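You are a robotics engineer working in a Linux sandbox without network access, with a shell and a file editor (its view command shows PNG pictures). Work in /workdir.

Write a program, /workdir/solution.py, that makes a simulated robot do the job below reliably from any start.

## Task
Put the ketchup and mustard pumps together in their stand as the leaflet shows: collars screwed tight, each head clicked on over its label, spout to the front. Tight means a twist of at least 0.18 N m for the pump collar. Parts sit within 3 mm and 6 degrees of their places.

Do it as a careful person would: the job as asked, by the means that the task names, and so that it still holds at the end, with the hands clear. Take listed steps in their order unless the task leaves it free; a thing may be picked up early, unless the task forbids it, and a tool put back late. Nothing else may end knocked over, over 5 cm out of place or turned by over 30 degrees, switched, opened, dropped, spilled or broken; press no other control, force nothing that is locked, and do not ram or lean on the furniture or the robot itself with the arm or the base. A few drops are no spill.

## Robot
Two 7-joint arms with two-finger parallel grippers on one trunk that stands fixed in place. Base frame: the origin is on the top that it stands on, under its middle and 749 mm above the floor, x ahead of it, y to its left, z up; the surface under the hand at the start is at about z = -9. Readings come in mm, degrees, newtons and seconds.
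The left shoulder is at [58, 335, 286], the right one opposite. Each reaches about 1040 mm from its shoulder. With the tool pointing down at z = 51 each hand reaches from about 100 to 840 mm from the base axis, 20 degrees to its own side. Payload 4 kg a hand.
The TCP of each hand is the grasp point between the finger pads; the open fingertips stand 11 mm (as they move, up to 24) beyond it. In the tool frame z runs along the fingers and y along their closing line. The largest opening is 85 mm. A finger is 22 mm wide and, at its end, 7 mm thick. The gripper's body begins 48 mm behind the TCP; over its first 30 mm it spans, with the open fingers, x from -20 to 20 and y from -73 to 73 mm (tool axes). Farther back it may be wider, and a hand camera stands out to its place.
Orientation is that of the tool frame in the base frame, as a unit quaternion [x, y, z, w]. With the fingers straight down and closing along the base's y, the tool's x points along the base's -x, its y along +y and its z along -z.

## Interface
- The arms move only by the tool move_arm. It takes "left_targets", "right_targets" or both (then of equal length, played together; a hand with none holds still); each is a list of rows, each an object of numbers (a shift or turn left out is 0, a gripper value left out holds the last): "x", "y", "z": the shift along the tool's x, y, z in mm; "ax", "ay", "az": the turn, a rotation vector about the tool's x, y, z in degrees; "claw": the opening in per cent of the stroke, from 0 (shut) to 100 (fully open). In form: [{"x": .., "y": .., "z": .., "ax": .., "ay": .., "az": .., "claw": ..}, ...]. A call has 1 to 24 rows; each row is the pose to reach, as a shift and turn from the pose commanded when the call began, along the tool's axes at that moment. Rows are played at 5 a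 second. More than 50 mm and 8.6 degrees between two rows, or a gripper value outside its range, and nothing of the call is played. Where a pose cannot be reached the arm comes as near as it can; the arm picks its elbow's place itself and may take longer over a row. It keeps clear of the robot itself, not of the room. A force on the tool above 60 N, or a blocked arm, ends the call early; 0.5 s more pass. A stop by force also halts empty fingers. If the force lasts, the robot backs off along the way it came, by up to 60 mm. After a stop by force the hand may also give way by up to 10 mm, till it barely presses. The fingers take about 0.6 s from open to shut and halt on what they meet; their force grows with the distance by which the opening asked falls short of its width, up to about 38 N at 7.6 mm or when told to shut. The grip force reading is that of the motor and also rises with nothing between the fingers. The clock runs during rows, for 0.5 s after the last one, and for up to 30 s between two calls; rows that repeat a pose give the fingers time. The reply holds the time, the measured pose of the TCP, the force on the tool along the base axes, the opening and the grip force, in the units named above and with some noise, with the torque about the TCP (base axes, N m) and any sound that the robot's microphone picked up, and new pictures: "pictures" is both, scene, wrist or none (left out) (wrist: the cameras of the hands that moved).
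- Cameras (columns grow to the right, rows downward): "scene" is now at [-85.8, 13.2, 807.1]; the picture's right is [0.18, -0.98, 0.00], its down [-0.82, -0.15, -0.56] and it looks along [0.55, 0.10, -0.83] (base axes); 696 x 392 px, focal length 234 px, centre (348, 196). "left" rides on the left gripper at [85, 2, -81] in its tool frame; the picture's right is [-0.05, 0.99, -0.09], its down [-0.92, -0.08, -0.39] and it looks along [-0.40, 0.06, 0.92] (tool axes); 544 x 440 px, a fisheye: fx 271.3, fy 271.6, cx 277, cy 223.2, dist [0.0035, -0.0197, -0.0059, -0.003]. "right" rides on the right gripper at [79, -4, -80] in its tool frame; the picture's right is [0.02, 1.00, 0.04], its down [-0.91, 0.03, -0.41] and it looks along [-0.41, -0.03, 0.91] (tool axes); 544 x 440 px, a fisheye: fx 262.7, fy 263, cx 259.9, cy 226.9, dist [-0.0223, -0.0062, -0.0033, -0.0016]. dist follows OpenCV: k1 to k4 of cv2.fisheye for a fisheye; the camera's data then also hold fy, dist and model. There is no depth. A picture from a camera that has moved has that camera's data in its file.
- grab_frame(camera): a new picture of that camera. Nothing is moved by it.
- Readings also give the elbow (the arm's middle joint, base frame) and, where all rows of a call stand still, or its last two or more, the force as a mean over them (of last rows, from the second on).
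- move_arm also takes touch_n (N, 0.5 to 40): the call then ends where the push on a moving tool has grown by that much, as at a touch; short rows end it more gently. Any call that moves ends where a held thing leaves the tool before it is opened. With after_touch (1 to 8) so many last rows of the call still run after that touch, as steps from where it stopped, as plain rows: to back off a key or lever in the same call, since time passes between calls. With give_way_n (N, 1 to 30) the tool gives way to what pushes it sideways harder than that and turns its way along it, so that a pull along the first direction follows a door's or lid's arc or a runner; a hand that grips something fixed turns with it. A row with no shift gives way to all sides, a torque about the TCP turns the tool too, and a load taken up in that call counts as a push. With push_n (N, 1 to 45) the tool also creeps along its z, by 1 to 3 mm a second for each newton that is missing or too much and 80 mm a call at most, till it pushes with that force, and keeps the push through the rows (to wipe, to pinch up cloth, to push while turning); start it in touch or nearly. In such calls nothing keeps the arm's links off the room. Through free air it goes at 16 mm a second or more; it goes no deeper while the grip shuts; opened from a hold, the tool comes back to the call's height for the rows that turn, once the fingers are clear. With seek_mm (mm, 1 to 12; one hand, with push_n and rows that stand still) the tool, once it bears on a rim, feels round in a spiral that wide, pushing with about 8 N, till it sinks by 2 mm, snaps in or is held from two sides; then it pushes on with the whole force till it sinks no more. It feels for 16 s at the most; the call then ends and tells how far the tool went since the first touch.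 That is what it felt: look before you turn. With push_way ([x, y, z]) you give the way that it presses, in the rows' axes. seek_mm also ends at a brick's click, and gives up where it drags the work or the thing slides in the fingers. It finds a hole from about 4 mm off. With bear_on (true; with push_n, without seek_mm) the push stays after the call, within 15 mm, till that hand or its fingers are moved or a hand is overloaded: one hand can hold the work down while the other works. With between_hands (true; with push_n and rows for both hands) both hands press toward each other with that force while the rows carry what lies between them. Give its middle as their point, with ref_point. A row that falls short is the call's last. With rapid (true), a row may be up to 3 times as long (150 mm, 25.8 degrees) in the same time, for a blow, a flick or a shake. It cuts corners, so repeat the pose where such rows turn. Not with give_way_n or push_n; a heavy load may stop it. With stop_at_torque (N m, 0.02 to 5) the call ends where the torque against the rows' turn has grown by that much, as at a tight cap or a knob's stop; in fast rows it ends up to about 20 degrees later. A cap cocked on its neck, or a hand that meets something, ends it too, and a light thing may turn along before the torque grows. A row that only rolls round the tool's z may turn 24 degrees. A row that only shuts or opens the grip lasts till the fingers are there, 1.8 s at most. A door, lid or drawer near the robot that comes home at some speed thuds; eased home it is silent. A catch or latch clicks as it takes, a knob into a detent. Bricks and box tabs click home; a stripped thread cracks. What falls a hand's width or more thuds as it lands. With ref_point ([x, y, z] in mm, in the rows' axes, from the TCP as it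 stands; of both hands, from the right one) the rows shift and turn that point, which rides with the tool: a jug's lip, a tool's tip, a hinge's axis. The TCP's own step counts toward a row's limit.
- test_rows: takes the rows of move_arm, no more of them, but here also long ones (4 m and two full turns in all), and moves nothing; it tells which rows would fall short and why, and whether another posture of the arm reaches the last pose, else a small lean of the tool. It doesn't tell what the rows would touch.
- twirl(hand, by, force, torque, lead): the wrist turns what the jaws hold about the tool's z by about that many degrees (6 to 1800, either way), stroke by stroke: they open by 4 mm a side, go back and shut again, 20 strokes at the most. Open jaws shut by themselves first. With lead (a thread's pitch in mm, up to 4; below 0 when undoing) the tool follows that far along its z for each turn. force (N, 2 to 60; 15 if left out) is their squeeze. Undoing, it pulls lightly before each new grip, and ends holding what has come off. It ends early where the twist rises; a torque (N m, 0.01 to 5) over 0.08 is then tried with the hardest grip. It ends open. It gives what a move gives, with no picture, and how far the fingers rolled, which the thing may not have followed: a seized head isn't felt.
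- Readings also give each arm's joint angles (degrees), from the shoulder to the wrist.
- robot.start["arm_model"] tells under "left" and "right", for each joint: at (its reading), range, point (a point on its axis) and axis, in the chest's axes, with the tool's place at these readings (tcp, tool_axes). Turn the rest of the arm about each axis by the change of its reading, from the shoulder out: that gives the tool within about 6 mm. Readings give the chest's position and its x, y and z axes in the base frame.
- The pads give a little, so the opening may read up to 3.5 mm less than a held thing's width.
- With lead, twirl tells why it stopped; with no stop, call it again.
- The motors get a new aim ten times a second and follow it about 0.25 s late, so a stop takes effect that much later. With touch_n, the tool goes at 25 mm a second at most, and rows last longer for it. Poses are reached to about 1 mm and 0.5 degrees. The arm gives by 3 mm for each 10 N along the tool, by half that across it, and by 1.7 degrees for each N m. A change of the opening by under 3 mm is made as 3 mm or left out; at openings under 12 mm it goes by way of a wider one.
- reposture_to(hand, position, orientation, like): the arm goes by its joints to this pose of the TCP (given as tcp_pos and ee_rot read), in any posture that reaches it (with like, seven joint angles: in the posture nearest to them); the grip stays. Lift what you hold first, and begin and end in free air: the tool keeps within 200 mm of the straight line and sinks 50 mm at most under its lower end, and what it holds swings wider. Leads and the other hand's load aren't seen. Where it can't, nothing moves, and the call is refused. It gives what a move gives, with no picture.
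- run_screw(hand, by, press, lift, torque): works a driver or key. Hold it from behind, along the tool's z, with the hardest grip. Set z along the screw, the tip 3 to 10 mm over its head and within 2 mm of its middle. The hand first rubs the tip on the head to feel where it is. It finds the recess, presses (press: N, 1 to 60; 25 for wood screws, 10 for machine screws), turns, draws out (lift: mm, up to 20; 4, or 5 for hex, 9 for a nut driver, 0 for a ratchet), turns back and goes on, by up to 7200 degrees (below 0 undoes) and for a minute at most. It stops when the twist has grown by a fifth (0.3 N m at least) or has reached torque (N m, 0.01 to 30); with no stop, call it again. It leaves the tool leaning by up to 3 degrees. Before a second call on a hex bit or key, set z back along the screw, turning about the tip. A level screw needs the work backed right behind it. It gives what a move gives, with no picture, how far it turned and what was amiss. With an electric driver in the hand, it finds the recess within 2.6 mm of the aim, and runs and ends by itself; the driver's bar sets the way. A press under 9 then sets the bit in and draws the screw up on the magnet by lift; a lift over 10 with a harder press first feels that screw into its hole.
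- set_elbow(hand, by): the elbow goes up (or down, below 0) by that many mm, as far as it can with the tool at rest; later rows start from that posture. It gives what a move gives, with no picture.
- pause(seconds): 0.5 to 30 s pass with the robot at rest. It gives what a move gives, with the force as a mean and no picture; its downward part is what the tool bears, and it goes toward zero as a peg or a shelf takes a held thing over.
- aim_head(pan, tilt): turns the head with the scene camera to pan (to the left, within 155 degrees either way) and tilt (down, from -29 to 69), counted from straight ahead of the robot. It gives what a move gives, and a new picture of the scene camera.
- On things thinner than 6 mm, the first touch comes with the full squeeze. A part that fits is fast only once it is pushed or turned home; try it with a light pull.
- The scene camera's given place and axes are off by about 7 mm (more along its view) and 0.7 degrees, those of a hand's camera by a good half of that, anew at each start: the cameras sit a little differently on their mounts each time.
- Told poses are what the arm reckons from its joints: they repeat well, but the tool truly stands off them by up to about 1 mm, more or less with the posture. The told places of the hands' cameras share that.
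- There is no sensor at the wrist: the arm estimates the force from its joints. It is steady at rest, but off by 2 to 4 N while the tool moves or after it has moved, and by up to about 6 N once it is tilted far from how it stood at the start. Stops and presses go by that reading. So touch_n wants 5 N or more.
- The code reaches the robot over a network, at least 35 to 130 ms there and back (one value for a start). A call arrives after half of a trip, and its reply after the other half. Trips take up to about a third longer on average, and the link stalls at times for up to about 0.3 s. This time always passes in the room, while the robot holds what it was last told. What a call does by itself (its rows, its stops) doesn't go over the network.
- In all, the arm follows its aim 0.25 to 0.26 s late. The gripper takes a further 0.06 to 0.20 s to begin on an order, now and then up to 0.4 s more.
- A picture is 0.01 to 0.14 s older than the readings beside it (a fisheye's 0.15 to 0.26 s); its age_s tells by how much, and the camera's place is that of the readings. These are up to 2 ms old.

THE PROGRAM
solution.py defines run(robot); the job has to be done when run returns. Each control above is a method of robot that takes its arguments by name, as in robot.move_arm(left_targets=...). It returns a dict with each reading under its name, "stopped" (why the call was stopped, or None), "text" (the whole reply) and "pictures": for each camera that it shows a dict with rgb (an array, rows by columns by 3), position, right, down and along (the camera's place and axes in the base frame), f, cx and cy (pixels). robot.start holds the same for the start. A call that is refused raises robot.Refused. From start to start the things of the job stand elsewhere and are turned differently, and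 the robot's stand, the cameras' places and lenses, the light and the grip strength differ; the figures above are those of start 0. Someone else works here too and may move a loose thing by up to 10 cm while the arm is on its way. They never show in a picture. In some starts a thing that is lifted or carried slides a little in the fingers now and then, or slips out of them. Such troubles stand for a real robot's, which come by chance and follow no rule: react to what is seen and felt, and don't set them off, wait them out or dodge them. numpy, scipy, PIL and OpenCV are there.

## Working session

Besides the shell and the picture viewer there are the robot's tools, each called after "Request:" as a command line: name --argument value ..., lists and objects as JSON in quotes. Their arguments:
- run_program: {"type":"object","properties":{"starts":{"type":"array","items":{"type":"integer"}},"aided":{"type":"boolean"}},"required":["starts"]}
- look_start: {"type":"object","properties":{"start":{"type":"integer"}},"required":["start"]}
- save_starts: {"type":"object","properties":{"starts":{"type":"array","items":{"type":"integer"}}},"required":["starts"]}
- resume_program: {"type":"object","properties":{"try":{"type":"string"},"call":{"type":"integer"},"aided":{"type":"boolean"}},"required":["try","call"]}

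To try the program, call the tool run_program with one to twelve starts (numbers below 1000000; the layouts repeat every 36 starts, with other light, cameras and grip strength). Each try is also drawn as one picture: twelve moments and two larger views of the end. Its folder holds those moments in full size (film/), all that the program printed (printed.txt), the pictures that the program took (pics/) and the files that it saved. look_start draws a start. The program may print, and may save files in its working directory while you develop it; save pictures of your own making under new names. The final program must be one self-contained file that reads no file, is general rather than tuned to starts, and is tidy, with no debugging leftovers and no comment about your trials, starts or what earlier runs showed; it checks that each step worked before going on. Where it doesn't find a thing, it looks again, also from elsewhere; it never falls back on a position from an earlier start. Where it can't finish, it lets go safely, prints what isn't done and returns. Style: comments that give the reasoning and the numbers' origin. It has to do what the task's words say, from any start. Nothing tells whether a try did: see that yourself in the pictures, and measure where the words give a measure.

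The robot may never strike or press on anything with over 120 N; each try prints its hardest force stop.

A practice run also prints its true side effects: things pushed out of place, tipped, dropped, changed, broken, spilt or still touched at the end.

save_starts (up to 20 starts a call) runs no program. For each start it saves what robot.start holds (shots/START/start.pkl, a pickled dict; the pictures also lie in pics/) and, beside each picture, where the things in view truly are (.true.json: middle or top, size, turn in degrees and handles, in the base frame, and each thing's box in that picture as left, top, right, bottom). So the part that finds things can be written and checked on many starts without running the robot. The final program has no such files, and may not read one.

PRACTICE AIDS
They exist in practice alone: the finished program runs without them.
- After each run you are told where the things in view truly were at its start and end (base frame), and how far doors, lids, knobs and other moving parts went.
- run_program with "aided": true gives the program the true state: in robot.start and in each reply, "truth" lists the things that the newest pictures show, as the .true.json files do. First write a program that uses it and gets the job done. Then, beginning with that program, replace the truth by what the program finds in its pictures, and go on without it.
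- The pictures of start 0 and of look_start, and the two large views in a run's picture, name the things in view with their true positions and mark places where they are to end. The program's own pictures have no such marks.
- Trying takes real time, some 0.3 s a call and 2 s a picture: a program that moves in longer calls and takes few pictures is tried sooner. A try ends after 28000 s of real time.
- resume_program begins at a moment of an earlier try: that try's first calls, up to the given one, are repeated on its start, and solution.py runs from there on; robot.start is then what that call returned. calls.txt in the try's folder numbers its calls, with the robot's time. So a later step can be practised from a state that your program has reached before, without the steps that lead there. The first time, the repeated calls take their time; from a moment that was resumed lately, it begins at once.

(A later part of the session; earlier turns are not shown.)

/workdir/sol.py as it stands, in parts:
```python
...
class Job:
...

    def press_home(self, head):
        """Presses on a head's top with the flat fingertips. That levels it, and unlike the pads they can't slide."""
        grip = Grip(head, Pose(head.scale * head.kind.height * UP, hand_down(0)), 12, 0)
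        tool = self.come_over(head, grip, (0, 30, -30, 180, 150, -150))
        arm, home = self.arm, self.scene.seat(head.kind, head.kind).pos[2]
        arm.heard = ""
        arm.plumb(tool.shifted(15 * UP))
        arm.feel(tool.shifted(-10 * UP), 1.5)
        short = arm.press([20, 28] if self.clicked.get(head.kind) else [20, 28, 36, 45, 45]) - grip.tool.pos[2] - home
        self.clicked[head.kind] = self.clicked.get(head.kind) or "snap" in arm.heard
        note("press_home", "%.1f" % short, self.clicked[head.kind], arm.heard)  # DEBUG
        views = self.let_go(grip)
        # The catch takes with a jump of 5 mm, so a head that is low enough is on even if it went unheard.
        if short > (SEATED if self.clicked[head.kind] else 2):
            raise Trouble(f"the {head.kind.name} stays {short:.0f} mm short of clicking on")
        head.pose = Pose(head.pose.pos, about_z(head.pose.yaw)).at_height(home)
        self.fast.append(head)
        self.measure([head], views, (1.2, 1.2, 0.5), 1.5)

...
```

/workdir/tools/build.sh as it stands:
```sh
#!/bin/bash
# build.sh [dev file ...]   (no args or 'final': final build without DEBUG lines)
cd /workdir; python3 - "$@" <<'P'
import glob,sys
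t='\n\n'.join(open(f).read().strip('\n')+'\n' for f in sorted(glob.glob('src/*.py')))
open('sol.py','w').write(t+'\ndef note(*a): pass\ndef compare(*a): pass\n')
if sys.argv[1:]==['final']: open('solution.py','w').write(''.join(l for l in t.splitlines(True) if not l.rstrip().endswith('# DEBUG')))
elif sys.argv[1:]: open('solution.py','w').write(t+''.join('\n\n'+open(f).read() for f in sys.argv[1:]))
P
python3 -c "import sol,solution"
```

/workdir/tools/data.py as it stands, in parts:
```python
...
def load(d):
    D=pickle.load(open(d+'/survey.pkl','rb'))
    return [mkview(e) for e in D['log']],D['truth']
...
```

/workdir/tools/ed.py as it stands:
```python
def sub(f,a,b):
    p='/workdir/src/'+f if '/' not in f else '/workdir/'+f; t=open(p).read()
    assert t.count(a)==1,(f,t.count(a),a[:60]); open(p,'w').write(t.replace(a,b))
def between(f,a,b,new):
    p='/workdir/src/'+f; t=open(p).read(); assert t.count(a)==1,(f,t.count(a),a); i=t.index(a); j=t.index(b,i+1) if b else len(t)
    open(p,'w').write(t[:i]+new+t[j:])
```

Request:
run_program --starts '[100,1061,1095,1022,1065,1033,1092,1017]' --aided true

```text
start 100: the program ran to its end; ended at 1088 s after 726 calls; force stops 0; side effects: none; picture: runs/041_start100/film.png
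truly, at the start (base frame, mm): sauce jar middle [429.0, -172.0, 51.0], turned -98.0 degrees; pump lid middle [443.0, -71.0, 15.0], turned 43.0 degrees; pump barrel middle [669.0, -130.0, 57.0], turned -169.0 degrees; pump spring middle [393.0, 26.0, 27.0], turned -2.0 degrees; pump plunger middle [539.0, -129.0, 50.0], turned 15.0 degrees; sauce jar middle [508.0, 494.0, 51.0], turned -89.0 degrees; pump lid middle [509.0, 402.0, 15.0], turned -77.0 degrees; pump barrel middle [386.0, 405.0, 57.0], turned 95.0 degrees; pump spring middle [546.0, 583.0, 27.0], turned -68.0 degrees; pump plunger middle [599.0, 459.0, 50.0], turned -109.0 degrees; pump collar middle [631.0, 15.0, 11.0], turned 24.0 degrees; ketchup pump head middle [555.0, -198.0, 20.0], turned 82.0 degrees; pump collar middle [650.0, 433.0, 15.0], turned 127.0 degrees; mustard pump head middle [636.0, 504.0, 20.0], turned 91.0 degrees; sauce pump leaflet middle [176.0, -53.0, 126.0], turned 94.0 degrees; ketchup pump tray middle [500.0, -123.0, 12.0], turned 82.0 degrees
truly, at the end (base frame, mm): sauce jar middle [481.0, 134.0, 53.0], turned -96.0 degrees; pump lid middle [491.0, 230.0, 108.0], turned 85.0 degrees; pump plunger middle [492.0, 229.0, 124.0], turned 40.0 degrees; sauce jar middle [492.0, 230.0, 53.0], turned -96.0 degrees; pump lid middle [480.0, 134.0, 108.0], turned -96.0 degrees; pump plunger middle [481.0, 135.0, 124.0], turned -142.0 degrees; pump collar middle [491.0, 230.0, 123.0], turned -109.0 degrees; ketchup pump head middle [518.0, 131.0, 174.0], turned 84.0 degrees; pump collar middle [480.0, 134.0, 123.0], turned -33.0 degrees; mustard pump head middle [529.0, 225.0, 175.0], turned 84.0 degrees; mustard pump tray middle [573.0, 437.0, 12.0], turned 91.0 degrees
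Both pumps are put together.

start 1061: the program ran to its end; ended at 1025 s after 710 calls; force stops 0; side effects: none; picture: runs/041_start1061/film.png
truly, at the start (base frame, mm): sauce jar middle [450.0, 49.0, 43.0], turned -84.0 degrees; pump lid middle [432.0, -96.0, 12.0], turned 179.0 degrees; pump barrel middle [448.0, -230.0, 54.0], turned -177.0 degrees; pump spring middle [590.0, -247.0, 24.0], turned -10.0 degrees; pump plunger middle [544.0, -111.0, 46.0], turned 27.0 degrees; sauce jar middle [480.0, 551.0, 47.0], turned 92.0 degrees; pump lid middle [501.0, 473.0, 12.0], turned 86.0 degrees; pump barrel middle [489.0, 336.0, 54.0], turned -96.0 degrees; pump spring middle [651.0, 343.0, 24.0], turned -137.0 degrees; pump plunger middle [587.0, 480.0, 46.0], turned -111.0 degrees; pump collar middle [625.0, -109.0, 12.0], turned 11.0 degrees; ketchup pump head middle [590.0, -161.0, 16.0], turned 90.0 degrees; pump collar middle [629.0, 516.0, 12.0], turned -25.0 degrees; mustard pump head middle [613.0, 567.0, 17.0], turned 88.0 degrees; mustard pump tray middle [547.0, 505.0, 9.0], turned 88.0 degrees; sauce pump leaflet middle [247.0, -93.0, 127.0], turned 93.0 degrees
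truly, at the end (base frame, mm): sauce jar middle [479.0, 142.0, 50.0], turned -90.0 degrees; pump lid middle [478.0, 237.0, 103.0], turned -90.0 degrees; pump plunger middle [479.0, 238.0, 119.0], turned 58.0 degrees; sauce jar middle [479.0, 237.0, 50.0], turned 90.0 degrees; pump lid middle [478.0, 143.0, 103.0], turned 90.0 degrees; pump plunger middle [479.0, 144.0, 119.0], turned -151.0 degrees; pump collar middle [478.0, 143.0, 118.0], turned -62.0 degrees; ketchup pump head middle [515.0, 144.0, 169.0], turned 90.0 degrees; pump collar middle [478.0, 237.0, 118.0], turned -155.0 degrees; mustard pump head middle [516.0, 237.0, 168.0], turned 89.0 degrees; mustard pump tray middle [547.0, 505.0, 9.0], turned 88.0 degrees
Both pumps are put together.

start 1095: the program ran to its end; ended at 1055 s after 723 calls; force stops 0; side effects: none; picture: runs/041_start1095/film.png
truly, at the start (base frame, mm): sauce jar middle [655.0, -334.0, 50.0], turned -38.0 degrees; pump lid middle [596.0, -249.0, 14.0], turned -32.0 degrees; pump barrel middle [819.0, -319.0, 57.0], turned -54.0 degrees; pump spring middle [677.0, -378.0, 30.0], turned 166.0 degrees; pump plunger middle [670.0, -234.0, 49.0], turned 159.0 degrees; sauce jar middle [213.0, 191.0, 50.0], turned -61.0 degrees; pump lid middle [291.0, 137.0, 14.0], turned 119.0 degrees; pump barrel middle [433.0, 182.0, 57.0], turned -153.0 degrees; pump spring middle [474.0, 140.0, 27.0], turned 79.0 degrees; pump plunger middle [308.0, 219.0, 49.0], turned -133.0 degrees; pump collar middle [725.0, -203.0, 14.0], turned -157.0 degrees; ketchup pump head middle [758.0, -256.0, 19.0], turned 135.0 degrees; pump collar middle [376.0, 260.0, 14.0], turned -41.0 degrees; mustard pump head middle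 [245.0, 307.0, 13.0], turned 56.0 degrees; mustard pump tray middle [293.0, 211.0, 12.0], turned 138.0 degrees; sauce pump leaflet middle [418.0, -431.0, 123.0], turned 120.0 degrees
truly, at the end (base frame, mm): sauce jar middle [467.0, -107.0, 53.0], turned -45.0 degrees; pump lid middle [467.0, -108.0, 107.0], turned -45.0 degrees; pump plunger middle [467.0, -107.0, 123.0], turned 164.0 degrees; sauce jar middle [399.0, -39.0, 53.0], turned -45.0 degrees; pump lid middle [398.0, -39.0, 107.0], turned 135.0 degrees; pump plunger middle [399.0, -39.0, 123.0], turned -149.0 degrees; pump collar middle [467.0, -108.0, 122.0], turned -102.0 degrees; ketchup pump head middle [494.0, -80.0, 173.0], turned 135.0 degrees; pump collar middle [398.0, -39.0, 122.0], turned -132.0 degrees; mustard pump head middle [425.0, -13.0, 174.0], turned 135.0 degrees; sauce pump leaflet middle [418.0, -431.0, 123.0], turned 120.0 degrees
Both pumps are put together.

start 1022: the program ran to its end; ended at 1034 s after 706 calls; force stops 0; side effects: none; picture: runs/041_start1022/film.png
truly, at the start (base frame, mm): sauce jar middle [688.0, -268.0, 40.0], turned -35.0 degrees; pump lid middle [566.0, -128.0, 2.0], turned 133.0 degrees; pump barrel middle [760.0, -327.0, 47.0], turned 126.0 degrees; pump spring middle [688.0, -88.0, 22.0], turned 117.0 degrees; pump plunger middle [705.0, -152.0, 39.0], turned -150.0 degrees; sauce jar middle [227.0, 206.0, 40.0], turned -40.0 degrees; pump lid middle [298.0, 156.0, 6.0], turned -25.0 degrees; pump barrel middle [484.0, 190.0, 47.0], turned 161.0 degrees; pump spring middle [285.0, 405.0, 18.0], turned 50.0 degrees; pump plunger middle [333.0, 246.0, 39.0], turned -64.0 degrees; pump collar middle [763.0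, -131.0, 6.0], turned 114.0 degrees; ketchup pump head middle [789.0, -189.0, 11.0], turned 136.0 degrees; pump collar middle [365.0, 304.0, 6.0], turned 60.0 degrees; mustard pump head middle [300.0, 305.0, 11.0], turned 140.0 degrees; mustard pump tray middle [309.0, 217.0, 4.0], turned 140.0 degrees; sauce pump leaflet middle [432.0, -441.0, 123.0], turned 142.0 degrees
truly, at the end (base frame, mm): sauce jar middle [501.0, -41.0, 43.0], turned -39.0 degrees; pump lid middle [501.0, -41.0, 95.0], turned 141.0 degrees; pump plunger middle [501.0, -41.0, 111.0], turned -128.0 degrees; sauce jar middle [429.0, 17.0, 43.0], turned -39.0 degrees; pump lid middle [429.0, 16.0, 95.0], turned -39.0 degrees; pump barrel middle [501.0, -41.0, 62.0], turned 155.0 degrees; pump plunger middle [429.0, 17.0, 111.0], turned -69.0 degrees; pump collar middle [501.0, -41.0, 109.0], turned -15.0 degrees; ketchup pump head middle [524.0, -13.0, 159.0], turned 141.0 degrees; pump collar middle [429.0, 16.0, 109.0], turned -97.0 degrees; mustard pump head middle [452.0, 45.0, 159.0], turned 141.0 degrees; sauce pump leaflet middle [432.0, -441.0, 123.0], turned 142.0 degrees
Both pumps are put together.

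start 1065: the program ran to its end; ended at 1057 s after 709 calls; force stops 0; side effects: none; picture: runs/041_start1065/film.png
truly, at the start (base frame, mm): sauce jar middle [615.0, -319.0, 45.0], turned -58.0 degrees; pump lid middle [573.0, -231.0, 10.0], turned -50.0 degrees; pump barrel middle [630.0, -89.0, 52.0], turned 18.0 degrees; pump spring middle [673.0, -263.0, 26.0], turned -50.0 degrees; pump plunger middle [673.0, -228.0, 44.0], turned 74.0 degrees; sauce jar middle [170.0, 183.0, 45.0], turned -53.0 degrees; pump lid middle [230.0, 102.0, 10.0], turned -94.0 degrees; pump barrel middle [285.0, 15.0, 52.0], turned -39.0 degrees; pump spring middle [199.0, 296.0, 22.0], turned -62.0 degrees; pump plunger middle [286.0, 198.0, 44.0], turned -110.0 degrees; pump collar middle [730.0, -214.0, 10.0], turned 138.0 degrees; ketchup pump head middle [771.0, -333.0, 6.0], turned 123.0 degrees; pump collar middle [349.0, 219.0, 10.0], turned 73.0 degrees; mustard pump head middle [268.0, 266.0, 15.0], turned 127.0 degrees; sauce pump leaflet middle [336.0, -467.0, 125.0], turned 146.0 degrees; mustard pump tray middle [256.0, 175.0, 7.0], turned 127.0 degrees
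truly, at the end (base frame, mm): sauce jar middle [426.0, -126.0, 48.0], turned -56.0 degrees; pump lid middle [425.0, -126.0, 102.0], turned -56.0 degrees; pump plunger middle [371.0, -47.0, 119.0], turned 110.0 degrees; sauce jar middle [371.0, -47.0, 48.0], turned -56.0 degrees; pump lid middle [370.0, -47.0, 102.0], turned -55.0 degrees; pump barrel middle [371.0, -47.0, 67.0], turned -38.0 degrees; pump plunger middle [425.0, -126.0, 119.0], turned -135.0 degrees; pump collar middle [370.0, -47.0, 117.0], turned -119.0 degrees; ketchup pump head middle [457.0, -105.0, 169.0], turned 124.0 degrees; pump collar middle [425.0, -126.0, 117.0], turned 163.0 degrees; mustard pump head middle [402.0, -25.0, 169.0], turned 124.0 degrees; sauce pump leaflet middle [336.0, -467.0, 125.0], turned 146.0 degrees
Both pumps are put together.

start 1033: the program ran to its end; ended at 1100 s after 734 calls; force stops 0; side effects: none; picture: runs/041_start1033/film.png
truly, at the start (base frame, mm): sauce jar middle [471.0, -167.0, 53.0], turned -67.0 degrees; pump lid middle [416.0, -45.0, 17.0], turned 113.0 degrees; pump barrel middle [454.0, 45.0, 60.0], turned 30.0 degrees; pump spring middle [374.0, -188.0, 30.0], turned 25.0 degrees; pump plunger middle [517.0, -71.0, 52.0], turned 36.0 degrees; sauce jar middle [457.0, 579.0, 53.0], turned 75.0 degrees; pump lid middle [454.0, 495.0, 17.0], turned 77.0 degrees; pump barrel middle [641.0, 357.0, 60.0], turned -163.0 degrees; pump spring middle [366.0, 575.0, 30.0], turned 88.0 degrees; pump plunger middle [554.0, 506.0, 52.0], turned -178.0 degrees; pump collar middle [606.0, -61.0, 17.0], turned 111.0 degrees; ketchup pump head middle [596.0, -123.0, 22.0], turned 113.0 degrees; pump collar middle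 [569.0, 355.0, 13.0], turned -65.0 degrees; mustard pump head middle [589.0, 570.0, 22.0], turned 82.0 degrees; sauce pump leaflet middle [197.0, -28.0, 128.0], turned 80.0 degrees; mustard pump tray middle [514.0, 512.0, 14.0], turned 83.0 degrees
truly, at the end (base frame, mm): sauce jar middle [463.0, 138.0, 56.0], turned -92.0 degrees; pump lid middle [463.0, 139.0, 112.0], turned 88.0 degrees; pump plunger middle [463.0, 139.0, 129.0], turned 71.0 degrees; sauce jar middle [467.0, 237.0, 56.0], turned 88.0 degrees; pump lid middle [467.0, 237.0, 112.0], turned 89.0 degrees; pump plunger middle [467.0, 237.0, 129.0], turned 149.0 degrees; pump collar middle [463.0, 139.0, 128.0], turned -106.0 degrees; ketchup pump head middle [502.0, 138.0, 180.0], turned 88.0 degrees; pump collar middle [467.0, 237.0, 128.0], turned 16.0 degrees; mustard pump head middle [506.0, 236.0, 181.0], turned 88.0 degrees; mustard pump tray middle [514.0, 512.0, 14.0], turned 83.0 degrees
Both pumps are put together.

start 1092: the program ran to its end; ended at 1066 s after 729 calls; force stops 0; side effects: none; picture: runs/041_start1092/film.png
truly, at the start (base frame, mm): sauce jar middle [660.0, -321.0, 46.0], turned -34.0 degrees; pump lid middle [471.0, -186.0, 5.0], turned 135.0 degrees; pump barrel middle [539.0, -113.0, 53.0], turned 121.0 degrees; pump spring middle [641.0, -5.0, 22.0], turned -69.0 degrees; pump plunger middle [679.0, -186.0, 45.0], turned -110.0 degrees; sauce jar middle [165.0, 158.0, 46.0], turned 124.0 degrees; pump lid middle [260.0, 121.0, 9.0], turned 135.0 degrees; pump barrel middle [377.0, 170.0, 53.0], turned 169.0 degrees; pump spring middle [367.0, 258.0, 26.0], turned 117.0 degrees; pump plunger middle [260.0, 227.0, 45.0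], turned -107.0 degrees; pump collar middle [717.0, -141.0, 9.0], turned -139.0 degrees; ketchup pump head middle [767.0, -224.0, 14.0], turned 142.0 degrees; pump collar middle [314.0, 280.0, 9.0], turned -102.0 degrees; mustard pump head middle [216.0, 285.0, 14.0], turned 149.0 degrees; sauce pump stand middle [407.0, -37.0, 22.0], turned 136.0 degrees; mustard pump tray middle [240.0, 193.0, 7.0], turned 149.0 degrees
truly, at the end (base frame, mm): sauce jar middle [372.0, -3.0, 49.0], turned -44.0 degrees; pump lid middle [442.0, -72.0, 105.0], turned 136.0 degrees; pump plunger middle [442.0, -71.0, 122.0], turned -94.0 degrees; sauce jar middle [442.0, -72.0, 49.0], turned 136.0 degrees; pump lid middle [371.0, -4.0, 105.0], turned 136.0 degrees; pump plunger middle [372.0, -3.0, 122.0], turned -121.0 degrees; pump collar middle [371.0, -4.0, 120.0], turned 120.0 degrees; ketchup pump head middle [470.0, -44.0, 174.0], turned 135.0 degrees; pump collar middle [442.0, -72.0, 120.0], turned 82.0 degrees; mustard pump head middle [400.0, 25.0, 173.0], turned 135.0 degrees; sauce pump leaflet middle [424.0, -486.0, 117.0], turned 129.0 degrees
Both pumps are put together.

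start 1017: the program ran to its end; ended at 1058 s after 708 calls; force stops 0; side effects: none; picture: runs/041_start1017/film.png
truly, at the start (base frame, mm): sauce jar middle [481.0, -181.0, 44.0], turned -103.0 degrees; pump lid middle [480.0, -75.0, 9.0], turned 54.0 degrees; pump barrel middle [652.0, 38.0, 50.0], turned -43.0 degrees; pump spring middle [588.0, -92.0, 25.0], turned 42.0 degrees; pump plunger middle [560.0, -149.0, 43.0], turned -178.0 degrees; sauce jar middle [464.0, 502.0, 44.0], turned 90.0 degrees; pump lid middle [481.0, 405.0, 9.0], turned -92.0 degrees; pump barrel middle [528.0, 592.0, 50.0], turned 167.0 degrees; pump spring middle [569.0, 441.0, 25.0], turned 83.0 degrees; pump plunger middle [593.0, 413.0, 43.0], turned -108.0 degrees; pump collar middle [614.0, -154.0, 9.0], turned 179.0 degrees; ketchup pump head middle [555.0, -244.0, 9.0], turned -31.0 degrees; pump collar middle [628.0, 453.0, 9.0], turned -23.0 degrees; mustard pump head middle [594.0, 505.0, 14.0], turned 91.0 degrees; mustard pump tray middle [532.0, 441.0, 7.0], turned 91.0 degrees; sauce pump stand middle [494.0, 176.0, 21.0], turned 90.0 degrees
truly, at the end (base frame, mm): sauce jar middle [494.0, 130.0, 47.0], turned -90.0 degrees; pump lid middle [492.0, 223.0, 99.0], turned 91.0 degrees; pump plunger middle [494.0, 130.0, 115.0], turned -141.0 degrees; sauce jar middle [493.0, 223.0, 47.0], turned 91.0 degrees; pump lid middle [493.0, 130.0, 99.0], turned -90.0 degrees; pump plunger middle [493.0, 222.0, 115.0], turned -136.0 degrees; pump collar middle [493.0, 130.0, 114.0], turned 56.0 degrees; ketchup pump head middle [530.0, 130.0, 164.0], turned 90.0 degrees; pump collar middle [492.0, 223.0, 114.0], turned 119.0 degrees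; mustard pump head middle [530.0, 222.0, 164.0], turned 90.0 degrees; mustard pump tray middle [532.0, 441.0, 7.0], turned 91.0 degrees
Both pumps are put together.
```

```bash
cd /workdir; python3 tools/final_off.py 041 -v; grep -h -E "CENTRED|ASKEW" runs/041_*/log.txt | tr '\n' ';' | sed 's/  */ /g'; echo; grep -B3 -A16 ASKEW runs/041_start100/log.txt | cut -c1-170 | head -44; grep -h rolled runs/041_*/log.txt runs/035_*/log.txt| grep "^    rolled" | awk '{print $2}' | sort -n | tr '\n' ' '; grep -h "press_home" runs/041_*/log.txt runs/035_*/log.txt | tr '\n' ';' | sed 's/  */ /g; s/press_home//g'
```

```text
041_start100 sc 0.987 stand moved [0. 0.] 0.0 heads [array([0.2, 1.2, 2. , 0. ]), array([ 1.3, -1.3,  0. ,  0. ])] [35.0, 108.0, 27.0]
41_start1017 sc 0.952 stand moved [0. 0.] 0.0 heads [array([0.3, 0.8, 1. , 0. ]), array([ 0.3, -0.8,  2. ,  0. ])] [34.0, 105.0, 26.0]
41_start1022 sc 0.943 stand moved [0. 0.] 0.0 heads [array([ 1. , -0.1,  1. ,  0. ]), array([ 0.8, -0.4,  1. ,  0. ])] [33.0, 103.0, 26.0]
41_start1033 sc 1.012 stand moved [0. 0.] 0.0 heads [array([0.7, 2.1, 2. , 0. ]), array([1.3, 0.6, 1. , 0. ])] [36.0, 111.0, 28.0]
41_start1061 sc 0.968 stand moved [0. 0.] 0.0 heads [array([-0.3,  1.6,  1. ,  0. ]), array([ 0.7, -0.6,  2. , -1. ])] [34.0, 106.0, 27.0]
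41_start1065 sc 0.984 stand moved [0. 0.] 0.0 heads [array([1.9, 0.5, 2. , 0. ]), array([1.1, 0.8, 1. , 0. ])] [35.0, 108.0, 27.0]
41_start1092 sc 1.019 stand moved [0. 0.] 0.0 heads [array([ 0.5, -0.1,  1. , -1. ]), array([ 1.5, -2. ,  3. , -1. ])] [36.0, 111.0, 28.0]
41_start1095 sc 0.984 stand moved [0. 0.] 0.0 heads [array([0.6, 1. , 2. , 0. ]), array([-0.8,  0.4,  1. ,  0. ])] [35.0, 108.0, 27.0]
        forward lateral outward z tilt yaw
jar      16 mean [-0.   0.1 -0.3 56.   0.   0.1] sd [0.6 0.6 0.5 0.4 0.  0.2] r max 1.5, >3: 0
lid      16 mean [ -0.8   0.3  -0.4 111.1   0.    0.2] sd [0.7 0.7 0.7 0.3 0.  0.4] r max 2.0, >3: 0
barrel   16 mean [-0.4  0.3 -0.5 75.6  0.  14.6] sd [ 0.9  0.9  0.8  0.4  0.  39.9] r max 2.2, >3: 0
spring   16 mean [ -0.3   0.4  -0.8  50.2   0.  -25.9] sd [ 1.2  1.3  1.1  0.5  0.  38.3] r max 2.9, >3: 0
plunger  16 mean [ -0.1   0.4  -0.7 127.7   0.9 -29.4] sd [ 0.5  0.9  0.7  0.4  0.6 46.1] r max 1.8, >3: 0
collar   16 mean [ -0.8   0.3  -0.4 126.3   0.  -21.9] sd [ 0.7  0.7  0.7  0.5  0.  44.9] r max 2.0, >3: 0
head     16 mean [  0.7   0.2  -0.7 178.8   1.4  -0.2] sd [0.7 1.1 0.9 0.6 0.7 0.4] r max 2.5, >3: 0
 ASKEW [[2.8, -0.4], [40.8, 0.3]]; CENTRED [[1.7, -0.4], [39.7, -0.5]]; ASKEW [[2.7, -0.4], [40.7, -0.5]]; ASKEW [[2.3, -0.1], [40.3, -0.1]]; CENTRED [[1.1, 0.4], [39.1, 0.4]]; ASKEW [[2.3, -0.8], [40.3, -0.6]]; CENTRED [[0.9, -0.5], [38.9, -0.7]]; ASKEW [[1.6, -1.0], [39.6, -1.7]]; CENTRED [[1.2, -0.4], [39.2, -0.4]]; ASKEW [[1.6, 0.7], [39.6, 1.0]]; CENTRED [[0.9, -0.3], [38.9, -0.1]]; ASKEW [[2.5, 0.4], [40.5, 0.5]]; CENTRED [[1.2, 0.3], [39.2, 0.4]]; ASKEW [[2.8, 0.2], [40.8, 0.2]]; CENTRED [[1.5, 0.0], [39.5, 0.1]]; ASKEW [[3.1, 0.6], [41.1, 0.8]]; ASKEW [[1.7, 0.7], [39.7, 0.7]]; CENTRED [[1.2, 0.6], [39.2, 0.7]]; ASKEW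 [[4.0, 1.4], [42.0, 1.3]]; CENTRED [[1.5, 0.8], [39.5, 0.6]]; ASKEW [[3.1, -0.1], [41.1, -0.3]]; CENTRED [[1.2, 0.7], [39.2, 0.8]]; ASKEW [[2.7, 0.1], [40.7, 0.7]]; CENTRED [[1.5, 0.7], [39.5, 0.6]]; ASKEW [[2.8, -0.2], [40.8, -0.5]]; CENTRED [[1.4, -0.2], [39.4, -0.4]]; ASKEW [[2.7, 0.1], [40.7, 0.1]]; ASKEW [[2.8, 0.0], [40.8, 0.4]]; CENTRED [[1.5, -1.1], [39.5, -1.4]]; ASKEW [[2.1, -0.2], [40.1, -0.1]]; CENTRED [[1.3, 0.0], [39.3, -0.4]]; ASKEW [[2.3, 0.2], [40.3, 0.5]]; ASKEW [[2.4, 0.2], [40.4, 0.2]]; CENTRED [[0.4, 1.2], [38.4, 1.3]]; ASKEW [[2.3, 1.2], [40.3, 1.7]]; CENTRED [[1.2, 0.2], [39.2, 0.3]];
    mustard head x1 0.77 moved [-0.8 1. 0. ] err [ 0.6 0.2 -0. ] yaw -0.2 tilt 0.0/1
682 1042.2 l move 1 {'pictures': 'wrist'} [494.2, 229.3, 265.0] w 48.8 F [-1.5, 1.0, 1.5] 
    stand x1 0.93 moved [-0.8 0.7 0. ] err [-0.2 -0. 0. ] yaw -0.2 tilt 0.0/0
    ASKEW [[2.8, -0.4], [40.8, 0.3]]
684 1043.8 l move 4  [493.7, 229.0, 219.2] w 48.8 F [-1.1, -0.5, 1.0] 
685 1045.8 l move 7 {'touch_n': 8} [493.5, 230.0, 193.8] w 48.8 F [-0.3, -1.0, 2.9] 
686 1047.2 l move 2  [493.6, 229.7, 194.1] w 34.8 F [-0.4, -0.9, 3.3] 
687 1048.6 l move 4 {'touch_n': 8} [491.7, 230.1, 194.2] w 34.8 F [-0.5, -0.6, 1.2] 
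688 1050.0 l move 2  [491.7, 230.1, 194.1] w 48.8 F [-0.8, -0.7, 1.1] 
690 1051.7 l move 5  [491.4, 229.9, 264.1] w 48.8 F [-1.4, -1.6, 0.8] 
692 1053.0 l move 3  [493.6, 229.2, 263.5] w 48.8 F [0.4, -1.2, 0.5] 
693 1053.8 l move 1 {'pictures': 'wrist'} [493.5, 229.2, 263.6] w 48.8 F [0.4, -1.2, 0.5] 
    mustard head x1 0.80 moved [-1.3 -0.2 0. ] err [ 0.3 0.2 -0. ] yaw -0.3 tilt 0.0/0
694 1054.7 l move 1 {'pictures': 'wrist'} [493.5, 229.2, 263.6] w 48.8 F [0.4, -1.2, 0.5] 
    stand x1 0.89 moved [-0.1 -0.4 0. ] err [-0.3 -0.4 0. ] yaw -0.1 tilt 0.0/0
    CENTRED [[1.7, -0.4], [39.7, -0.5]]
696 1056.7 l move 5  [482.9, 133.7, 264.1] w 48.8 F [-1.0, -1.1, 0.5] 
697 1057.5 l move 1 {'pictures': 'wrist'} [482.8, 133.5, 264.1] w 48.8 F [-1.0, -1.0, 0.5] 
    ketchup head x1 0.84 moved [0.1 1. 0. ] err [ 0.1 0.2 -0.5] yaw -0.1 tilt 0.0/1
698 1058.4 l move 1 {'pictures': 'wrist'} [482.8, 133.5, 264.1] w 48.8 F [-1.0, -1.1, 0.6] 
    stand x1 0.90 moved [0.1 1.5 0. ] err [-0.2 1.1 0. ] yaw -0.0 tilt 0.0/0
    ASKEW [[2.7, -0.4], [40.7, -0.5]]
700 1060.0 l move 4  [483.7, 134.2, 218.1] w 48.8 F [0.6, -0.6, 0.8] 
701 1062.0 l move 7 {'touch_n': 8} [483.2, 133.9, 194.1] w 48.8 F [-0.3, -1.6, 1.0] 
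702 1063.2 l move 2  [483.2, 133.8, 194.2] w 34.8 F [-0.3, -1.6, 1.4] 
703 1064.6 l move 4 {'touch_n': 8} [481.4, 135.0, 193.9] w 34.8 F [1.1, -1.5, 3.0] 
704 1066.0 l move 2  [480.6, 135.0, 193.6] w 48.8 F [-1.1, -1.7, 0.3] 
706 1067.7 l move 5  [480.8, 135.6, 263.6] w 48.8 F [-1.9, -1.4, 0.6] 
708 1069.0 l move 3  [483.3, 134.0, 263.9] w 48.8 F [-2.1, -0.7, 0.4] 
709 1069.8 l move 1 {'pictures': 'wrist'} [483.3, 134.1, 263.9] w 48.8 F [-2.1, -0.8, 0.4] 
    ketchup head x1 0.85 moved [-0.3 0.2 0. ] err [-0.2 0.5 0.5] yaw -0.0 tilt 0.0/2
710 1070.7 l move 1 {'pictures': 'wrist'} [483.3, 134.1, 264.0] w 48.8 F [-2.1, -0.7, 0.3] 
    stand x1 0.88 moved [ 0.1 -0.1 0. ] err [-0.1 1. 0. ] yaw -0.1 tilt 0.0/0
    ASKEW [[2.3, -0.1], [40.3, -0.1]]
712 1072.3 l move 4  [483.1, 134.3, 217.7] w 48.8 F [1.6, -1.0, 2.4] 
713 1074.3 l move 7 {'touch_n': 8} [482.6, 134.0, 193.7] w 48.8 F [0.0, -0.9, 1.9] 
714 1075.7 l move 2  [482.6, 133.9, 194.0] w 34.8 F [-0.1, -1.0, 2.3] 
715 1076.9 l move 3 {'touch_n': 8} [481.1, 135.0, 193.9] w 34.8 F [0.5, -0.3, 0.3] 
716 1078.2 l move 2  [481.1, 134.9, 193.8] w 48.8 F [0.1, 0.2, 0.2] 
718 1079.8 l move 5  [481.0, 135.4, 264.1] w 48.8 F [0.0, -0.6, 0.8] 
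720 1081.2 l move 3  [482.8, 133.6, 263.1] w 48.8 F [0.0, 0.3, 1.2] 
721 1082.0 l move 1 {'pictures': 'wrist'} [482.8, 133.7, 263.2] w 48.8 F [0.0, 0.3, 1.1] 
    ketchup head x1 0.88 moved [-1.1 0.6 0. ] err [0.7 0.1 0.5] yaw -0.0 tilt 0.0/2
722 1082.8 l move 1 {'pictures': 'wrist'} [482.8, 133.7, 263.2] w 48.8 F [0.0, 0.2, 1.2] 
892.0 931.0 1005.0 1011.0 1016.0 1016.0 1021.0 1027.0 1046.0 1062.0 1071.0 1072.0 1072.0 1111.0 1124.0 1124.0 1134.0 1135.0 1201.0 1206.0 1211.0 1211.0 1212.0 1216.0 1216.0 1226.0 1226.0 1226.0 1226.0 1226.0 1300.0 1313.0   0.4 True;  0.5 True;  0.9 True;  1.0 True;  1.3 True;  1.1 True;  1.0 True;  1.1 True;  0.6 True;  0.0 True;  0.6 True;  0.4 True;  0.2 True;  0.1 True;  0.8 True;  0.3 True;  0.5 True;  1.0 True;  0.9 True;  -0.9 True;  -1.1 True;  1.1 True;  1.2 True;  -0.3 True;  -0.2 True;  -0.1 True;  0.1 True;  -0.4 True;  -0.4 True;  -0.7 True;  -0.5 True;
```

```bash
cd /workdir && python3 - <<'P'
import glob,pickle,numpy as np,collections
np.set_printoptions(precision=1,suppress=True,linewidth=200)
E=[];Lt=[]
for d in sorted(glob.glob('runs/041_*')+glob.glob('runs/035_*')+glob.glob('runs/031_*')+glob.glob('runs/025_*')):
    L=pickle.load(open(d+'/log.pkl','rb')); first={}; last={}
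    s=next(k for n,_,_,r in L['calls'] if r.get('pictures') for k in r.get('truth') or [] if 'stand' in k['name'] and 'centre' in k)
    u=np.array([np.cos(np.radians(s['yaw'])),np.sin(np.radians(s['yaw']))]); f=np.array([u[1],-u[0]]); sc=max(s['size'])/196
    for n,_,_,r in L['calls']:
        if not r.get('pictures'): continue
        T=[k for k in r.get('truth') or [] if 'centre' in k]
        for k in T:
            if k['name'].endswith('spring'):
                for b in T:
                    p=np.subtract(k['centre'],b['centre'])
                    if b['name'].endswith('lid') and np.hypot(*p[:2])<6 and -70<p[2]<-50:
                        q=np.subtract(k['centre'],s['centre'])[:2]; sg=np.sign(q@u)
                        nh=sum(h['name'].endswith('head') and h['centre'][2]>150 for h in T)
                        row=[p[:2]@f,p[:2]@u,q@f,q@u-sg*49.2*sc,k['tilt'],n/len(L['calls'])]
                        first.setdefault(sg,row)
                        if nh==2: last[sg]=row
    E+=first.values(); Lt+=last.values()
for X in (E,Lt):
    X=np.array(X); print(len(X),X.mean(0),X.std(0)); print(np.sort(np.hypot(X[:,0],X[:,1]))); print(np.sort(np.hypot(X[:,2],X[:,3])))
P
```

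```text
62 [0.2 0.  0.3 0.2 0.  0.8] [1.  1.  1.2 1.4 0.  0.1]
[0.  0.  0.  0.  0.  1.  1.  1.  1.  1.  1.  1.  1.  1.  1.  1.  1.  1.  1.  1.  1.  1.  1.  1.  1.  1.  1.  1.  1.  1.  1.  1.4 1.4 1.4 1.4 1.4 1.4 1.4 1.4 1.4 1.4 1.4 1.4 1.4 1.4 1.4 1.4 1.4 1.4
 1.4 2.  2.  2.  2.2 2.2 2.2 2.2 2.2 2.2 2.2 2.2 2.8]
[0.1 0.2 0.3 0.3 0.3 0.4 0.4 0.5 0.5 0.5 0.7 0.7 0.9 0.9 0.9 1.2 1.2 1.3 1.3 1.4 1.4 1.4 1.4 1.4 1.4 1.4 1.5 1.6 1.6 1.6 1.7 1.8 1.8 1.8 1.8 1.9 1.9 2.  2.  2.  2.2 2.2 2.2 2.2 2.2 2.2 2.3 2.4 2.4
 2.4 2.4 2.5 2.5 2.5 2.5 2.6 2.6 2.9 3.  3.1 3.1 3.6]
55 [0.1 0.1 0.1 0.2 0.  1.5] [0.9 1.  1.4 1.2 0.  0. ]
[0.  0.  0.  0.  0.  0.  1.  1.  1.  1.  1.  1.  1.  1.  1.  1.  1.  1.  1.  1.  1.  1.  1.  1.  1.  1.  1.  1.4 1.4 1.4 1.4 1.4 1.4 1.4 1.4 1.4 1.4 1.4 1.4 1.4 1.4 1.4 1.4 1.4 2.  2.  2.  2.  2.
 2.  2.  2.2 2.2 2.2 2.8]
[0.  0.1 0.2 0.5 0.5 0.5 0.5 0.7 0.7 1.  1.  1.1 1.1 1.1 1.2 1.2 1.3 1.3 1.4 1.4 1.5 1.5 1.5 1.6 1.6 1.6 1.7 1.7 1.7 1.8 1.8 1.9 1.9 1.9 2.  2.  2.  2.2 2.2 2.2 2.2 2.2 2.3 2.6 2.7 2.7 2.8 2.8 2.8
 2.9 2.9 2.9 3.  3.  3.5]
```

```bash
cd /workdir && tools/build.sh final && awk 'length>120{print FILENAME": "FNR}' solution.py; grep -n -E "DEBUG|note\(|compare\(|open\(|pickle|truth|turn_to_front" solution.py; sed -n 1,32p solution.py; diff solution_032.py solution.py; python3 - <<'P'
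import ast,re
t=open('/workdir/solution.py').read(); tr=ast.parse(t)
names={n.name for n in ast.walk(tr) if isinstance(n,(ast.FunctionDef,ast.ClassDef))}|{x.id for n in tr.body if isinstance(n,ast.Assign) for x in ast.walk(n) if isinstance(x,ast.Name) and isinstance(x.ctx,ast.Store)}
print('unused',[n for n in names if len(re.findall(r'\b'+n+r'\b',t))<2])
P
```

```text
"""Assemble the ketchup and mustard pumps in their stand.

Both hands first survey the table from above. The pictures tell how the cameras truly sit, and
shapes laid onto their edges give the stand, its labels and every part. Then one arm at a time
builds in jars, lids, barrels, springs, plungers, collars and heads, in the leaflet's order. Each
part is measured before it is gripped, in the fingers and in its seat, and is lowered by feel.
After any setback the robot looks where things are now, and goes on from there.

Units are mm, degrees and newtons; places are in the base frame unless a name says otherwise.
"""
import collections
import functools
import itertools

import cv2
import numpy as np
from scipy import ndimage
from scipy.spatial.transform import Rotation

UP = np.array([0.0, 0.0, 1.0])


class Trouble(Exception):
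    """A step did not work out; the message says what was seen or felt."""


# ---------------------------------------------------------------- frames

def turn(vector):
    """Rotation matrix of a rotation vector in degrees."""
    return cv2.Rodrigues(np.radians(np.asarray(vector, float)))[0]

256,257c256,257
< YELLOW = Tone((0.15, 0.62), 0.2, 0.5, 9)
< RED = Tone((0.62, 0.03), 0.2, 0.4, 9)
---
> YELLOW = Tone((0.11, 0.49), 0.2, 0.5, 9)    # paler than the plastic is, since gloss and overexposure wash it out
> RED = Tone((0.54, 0.02), 0.2, 0.4, 9)       # likewise
856c856
<     def credible(self, guesses, views, rivals, rise=2.0, size=0, askew=0):
---
>     def credible(self, guesses, views, rivals, rise=2.0, size=0, askew=0, least=CREDIBLE):
871c871
<             if support > CREDIBLE and all(apart):
---
>             if support > least and all(apart):
935,936c935,939
<     def find_parts(self, views):
<         """Looks for every part that isn't accounted for: first for all that stand level, then for any others."""
---
>     def find_parts(self, views, last_resort):
>         """Looks for every part that isn't accounted for: first for all that stand level, then for any others.
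> 
>         As a last resort, the best of the faint matches will do; the hand looks closer before it grips.
>         """
938c941,942
<         for askew, kind in itertools.product((0, 10), PARTS):
---
>         passes = [(0, CREDIBLE), (10, CREDIBLE)] + [(0, STILL_THERE)] * last_resort
>         for (askew, least), kind in itertools.product(passes, PARTS):
945c949,950
<                 found = self.credible(guesses, views, self.solid_things(), 2 if len(rests) == 1 else 4, askew=askew)
---
>                 rise = 2 if len(rests) == 1 else 4
>                 found = self.credible(guesses, views, self.solid_things(), rise, askew=askew, least=least)
1016c1021
<     def take_stock(self, views):
---
>     def take_stock(self, views, last_resort=False):
1033c1038
<         self.find_parts(views)
---
>         self.find_parts(views, last_resort)
1522a1528
>         self.straight = []      # bays whose head has been seen to sit true
1574c1580
<         for shift in (0, 8, -4):
---
>         for shift, last_resort in ((0, False), (8, False), (-4, True)):
1585c1591
<                 scene.find_parts(views)
---
>                 scene.find_parts(views, last_resort)
1841,1842c1847,1852
<     def turn_to_front(self, head):
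<         """A head turns freely with its plunger."""
---
>     def set_straight(self, bay):
>         """Brings a head over the middle of its bay, spout to the front.
> 
>         It turns freely with its plunger, and the pressing drags a pump to the end of its play, some 2 mm off.
>         """
>         scene, head = self.scene, self.scene.pumps[bay][-1]
1844,1850c1854,1870
<         tool = self.come_over(head, grip, (0, 180))
<         self.arm.plumb(tool.shifted(25 * UP))
<         self.arm.feel(tool, 4)
<         self.arm.set_opening(0)
<         self.arm.follow([Pose(tool.pos, about_z(self.scene.stand.pose.yaw - head.pose.yaw) @ tool.rot)])
<         head.pose = Pose(head.pose.pos, self.scene.stand.pose.rot)
<         self.measure([head], self.let_go(grip), (1, 1, 0), 2)
---
>         marks = np.array([(0, 0, 0), (38, 0, 0)])   # its axis and the middle of its length
>         for share in (0.5, 0.6, 0.75, 1):   # of the 3 mm and 6 degrees allowed; the camera judges to about 0.5 mm
>             tool = self.come_over(head, grip, (0, 180))
>             self.measure([scene.stand], [self.arm.look()], (1.2, 1.2, 0), 0.7)
>             seat = scene.seat(head.kind, bay).at_height(head.pose.pos[2])
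>             off = norm(seat.outer(marks) - head.pose.outer(marks)).max()
>             if off < 3 * share and head.pose.angle_to(seat) < 6 * share:
>                 self.straight.append(bay)
>                 return
>             self.arm.plumb(tool.shifted(25 * UP))
>             if not self.arm.is_held_up(tool, 4):
>                 self.arm.set_opening(0)
>                 self.arm.feel(seat @ head.pose.inverse() @ tool, 0.7)   # by touch, so as not to drag the stand along
>                 self.arm.set_opening(grip.opening)
>                 head.pose = Pose(head.pose.pos, about_z(self.arm.tool.yaw - tool.yaw) @ head.pose.rot)
>             self.arm.plumb(self.arm.tool.shifted(70 * UP))
>         raise Trouble(f"the {head.kind.name} stays {off:.0f} mm off its place")
1900,1902c1920,1921
<                 elif part.kind in HEADS and abs(wrap(part.pose.yaw - scene.stand.pose.yaw)) > 3.5:   # of the 6 allowed
<                     left.append((f"turning the {name} to the front", functools.partial(self.turn_to_front, part)))
<         return left
---
>         return left + [(f"setting the {bay.name} straight", functools.partial(self.set_straight, bay))
>                        for bay in scene.pumps if bay not in self.straight]
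1923c1942
<             self.scene.take_stock(self.survey(3 * (setbacks % 4)))
---
>             self.scene.take_stock(self.survey(3 * (setbacks % 4)), last_resort=setbacks % 3 == 0)
unused ['__matmul__', '__call__']
```

```bash
cd /workdir && python3 - <<'P'
import sys; sys.path.insert(0,'tools')
from ed import *
sub('00_head.py','''After any setback the robot''','''At the end each head is measured against the stand and set straight over its label.
After any setback the robot''')
P
tools/build.sh final && cp solution.py solution_042.py; sed -n 1,12p solution.py; wc -l solution.py
```

```text
"""Assemble the ketchup and mustard pumps in their stand.

Both hands first survey the table from above. The pictures tell how the cameras truly sit, and
shapes laid onto their edges give the stand, its labels and every part. Then one arm at a time
builds in jars, lids, barrels, springs, plungers, collars and heads, in the leaflet's order. Each
part is measured before it is gripped, in the fingers and in its seat, and is lowered by feel.
At the end each head is measured against the stand and set straight over its label.
After any setback the robot looks where things are now, and goes on from there.

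Units are mm, degrees and newtons; places are in the base frame unless a name says otherwise.
"""
import collections
1975 solution.py
```

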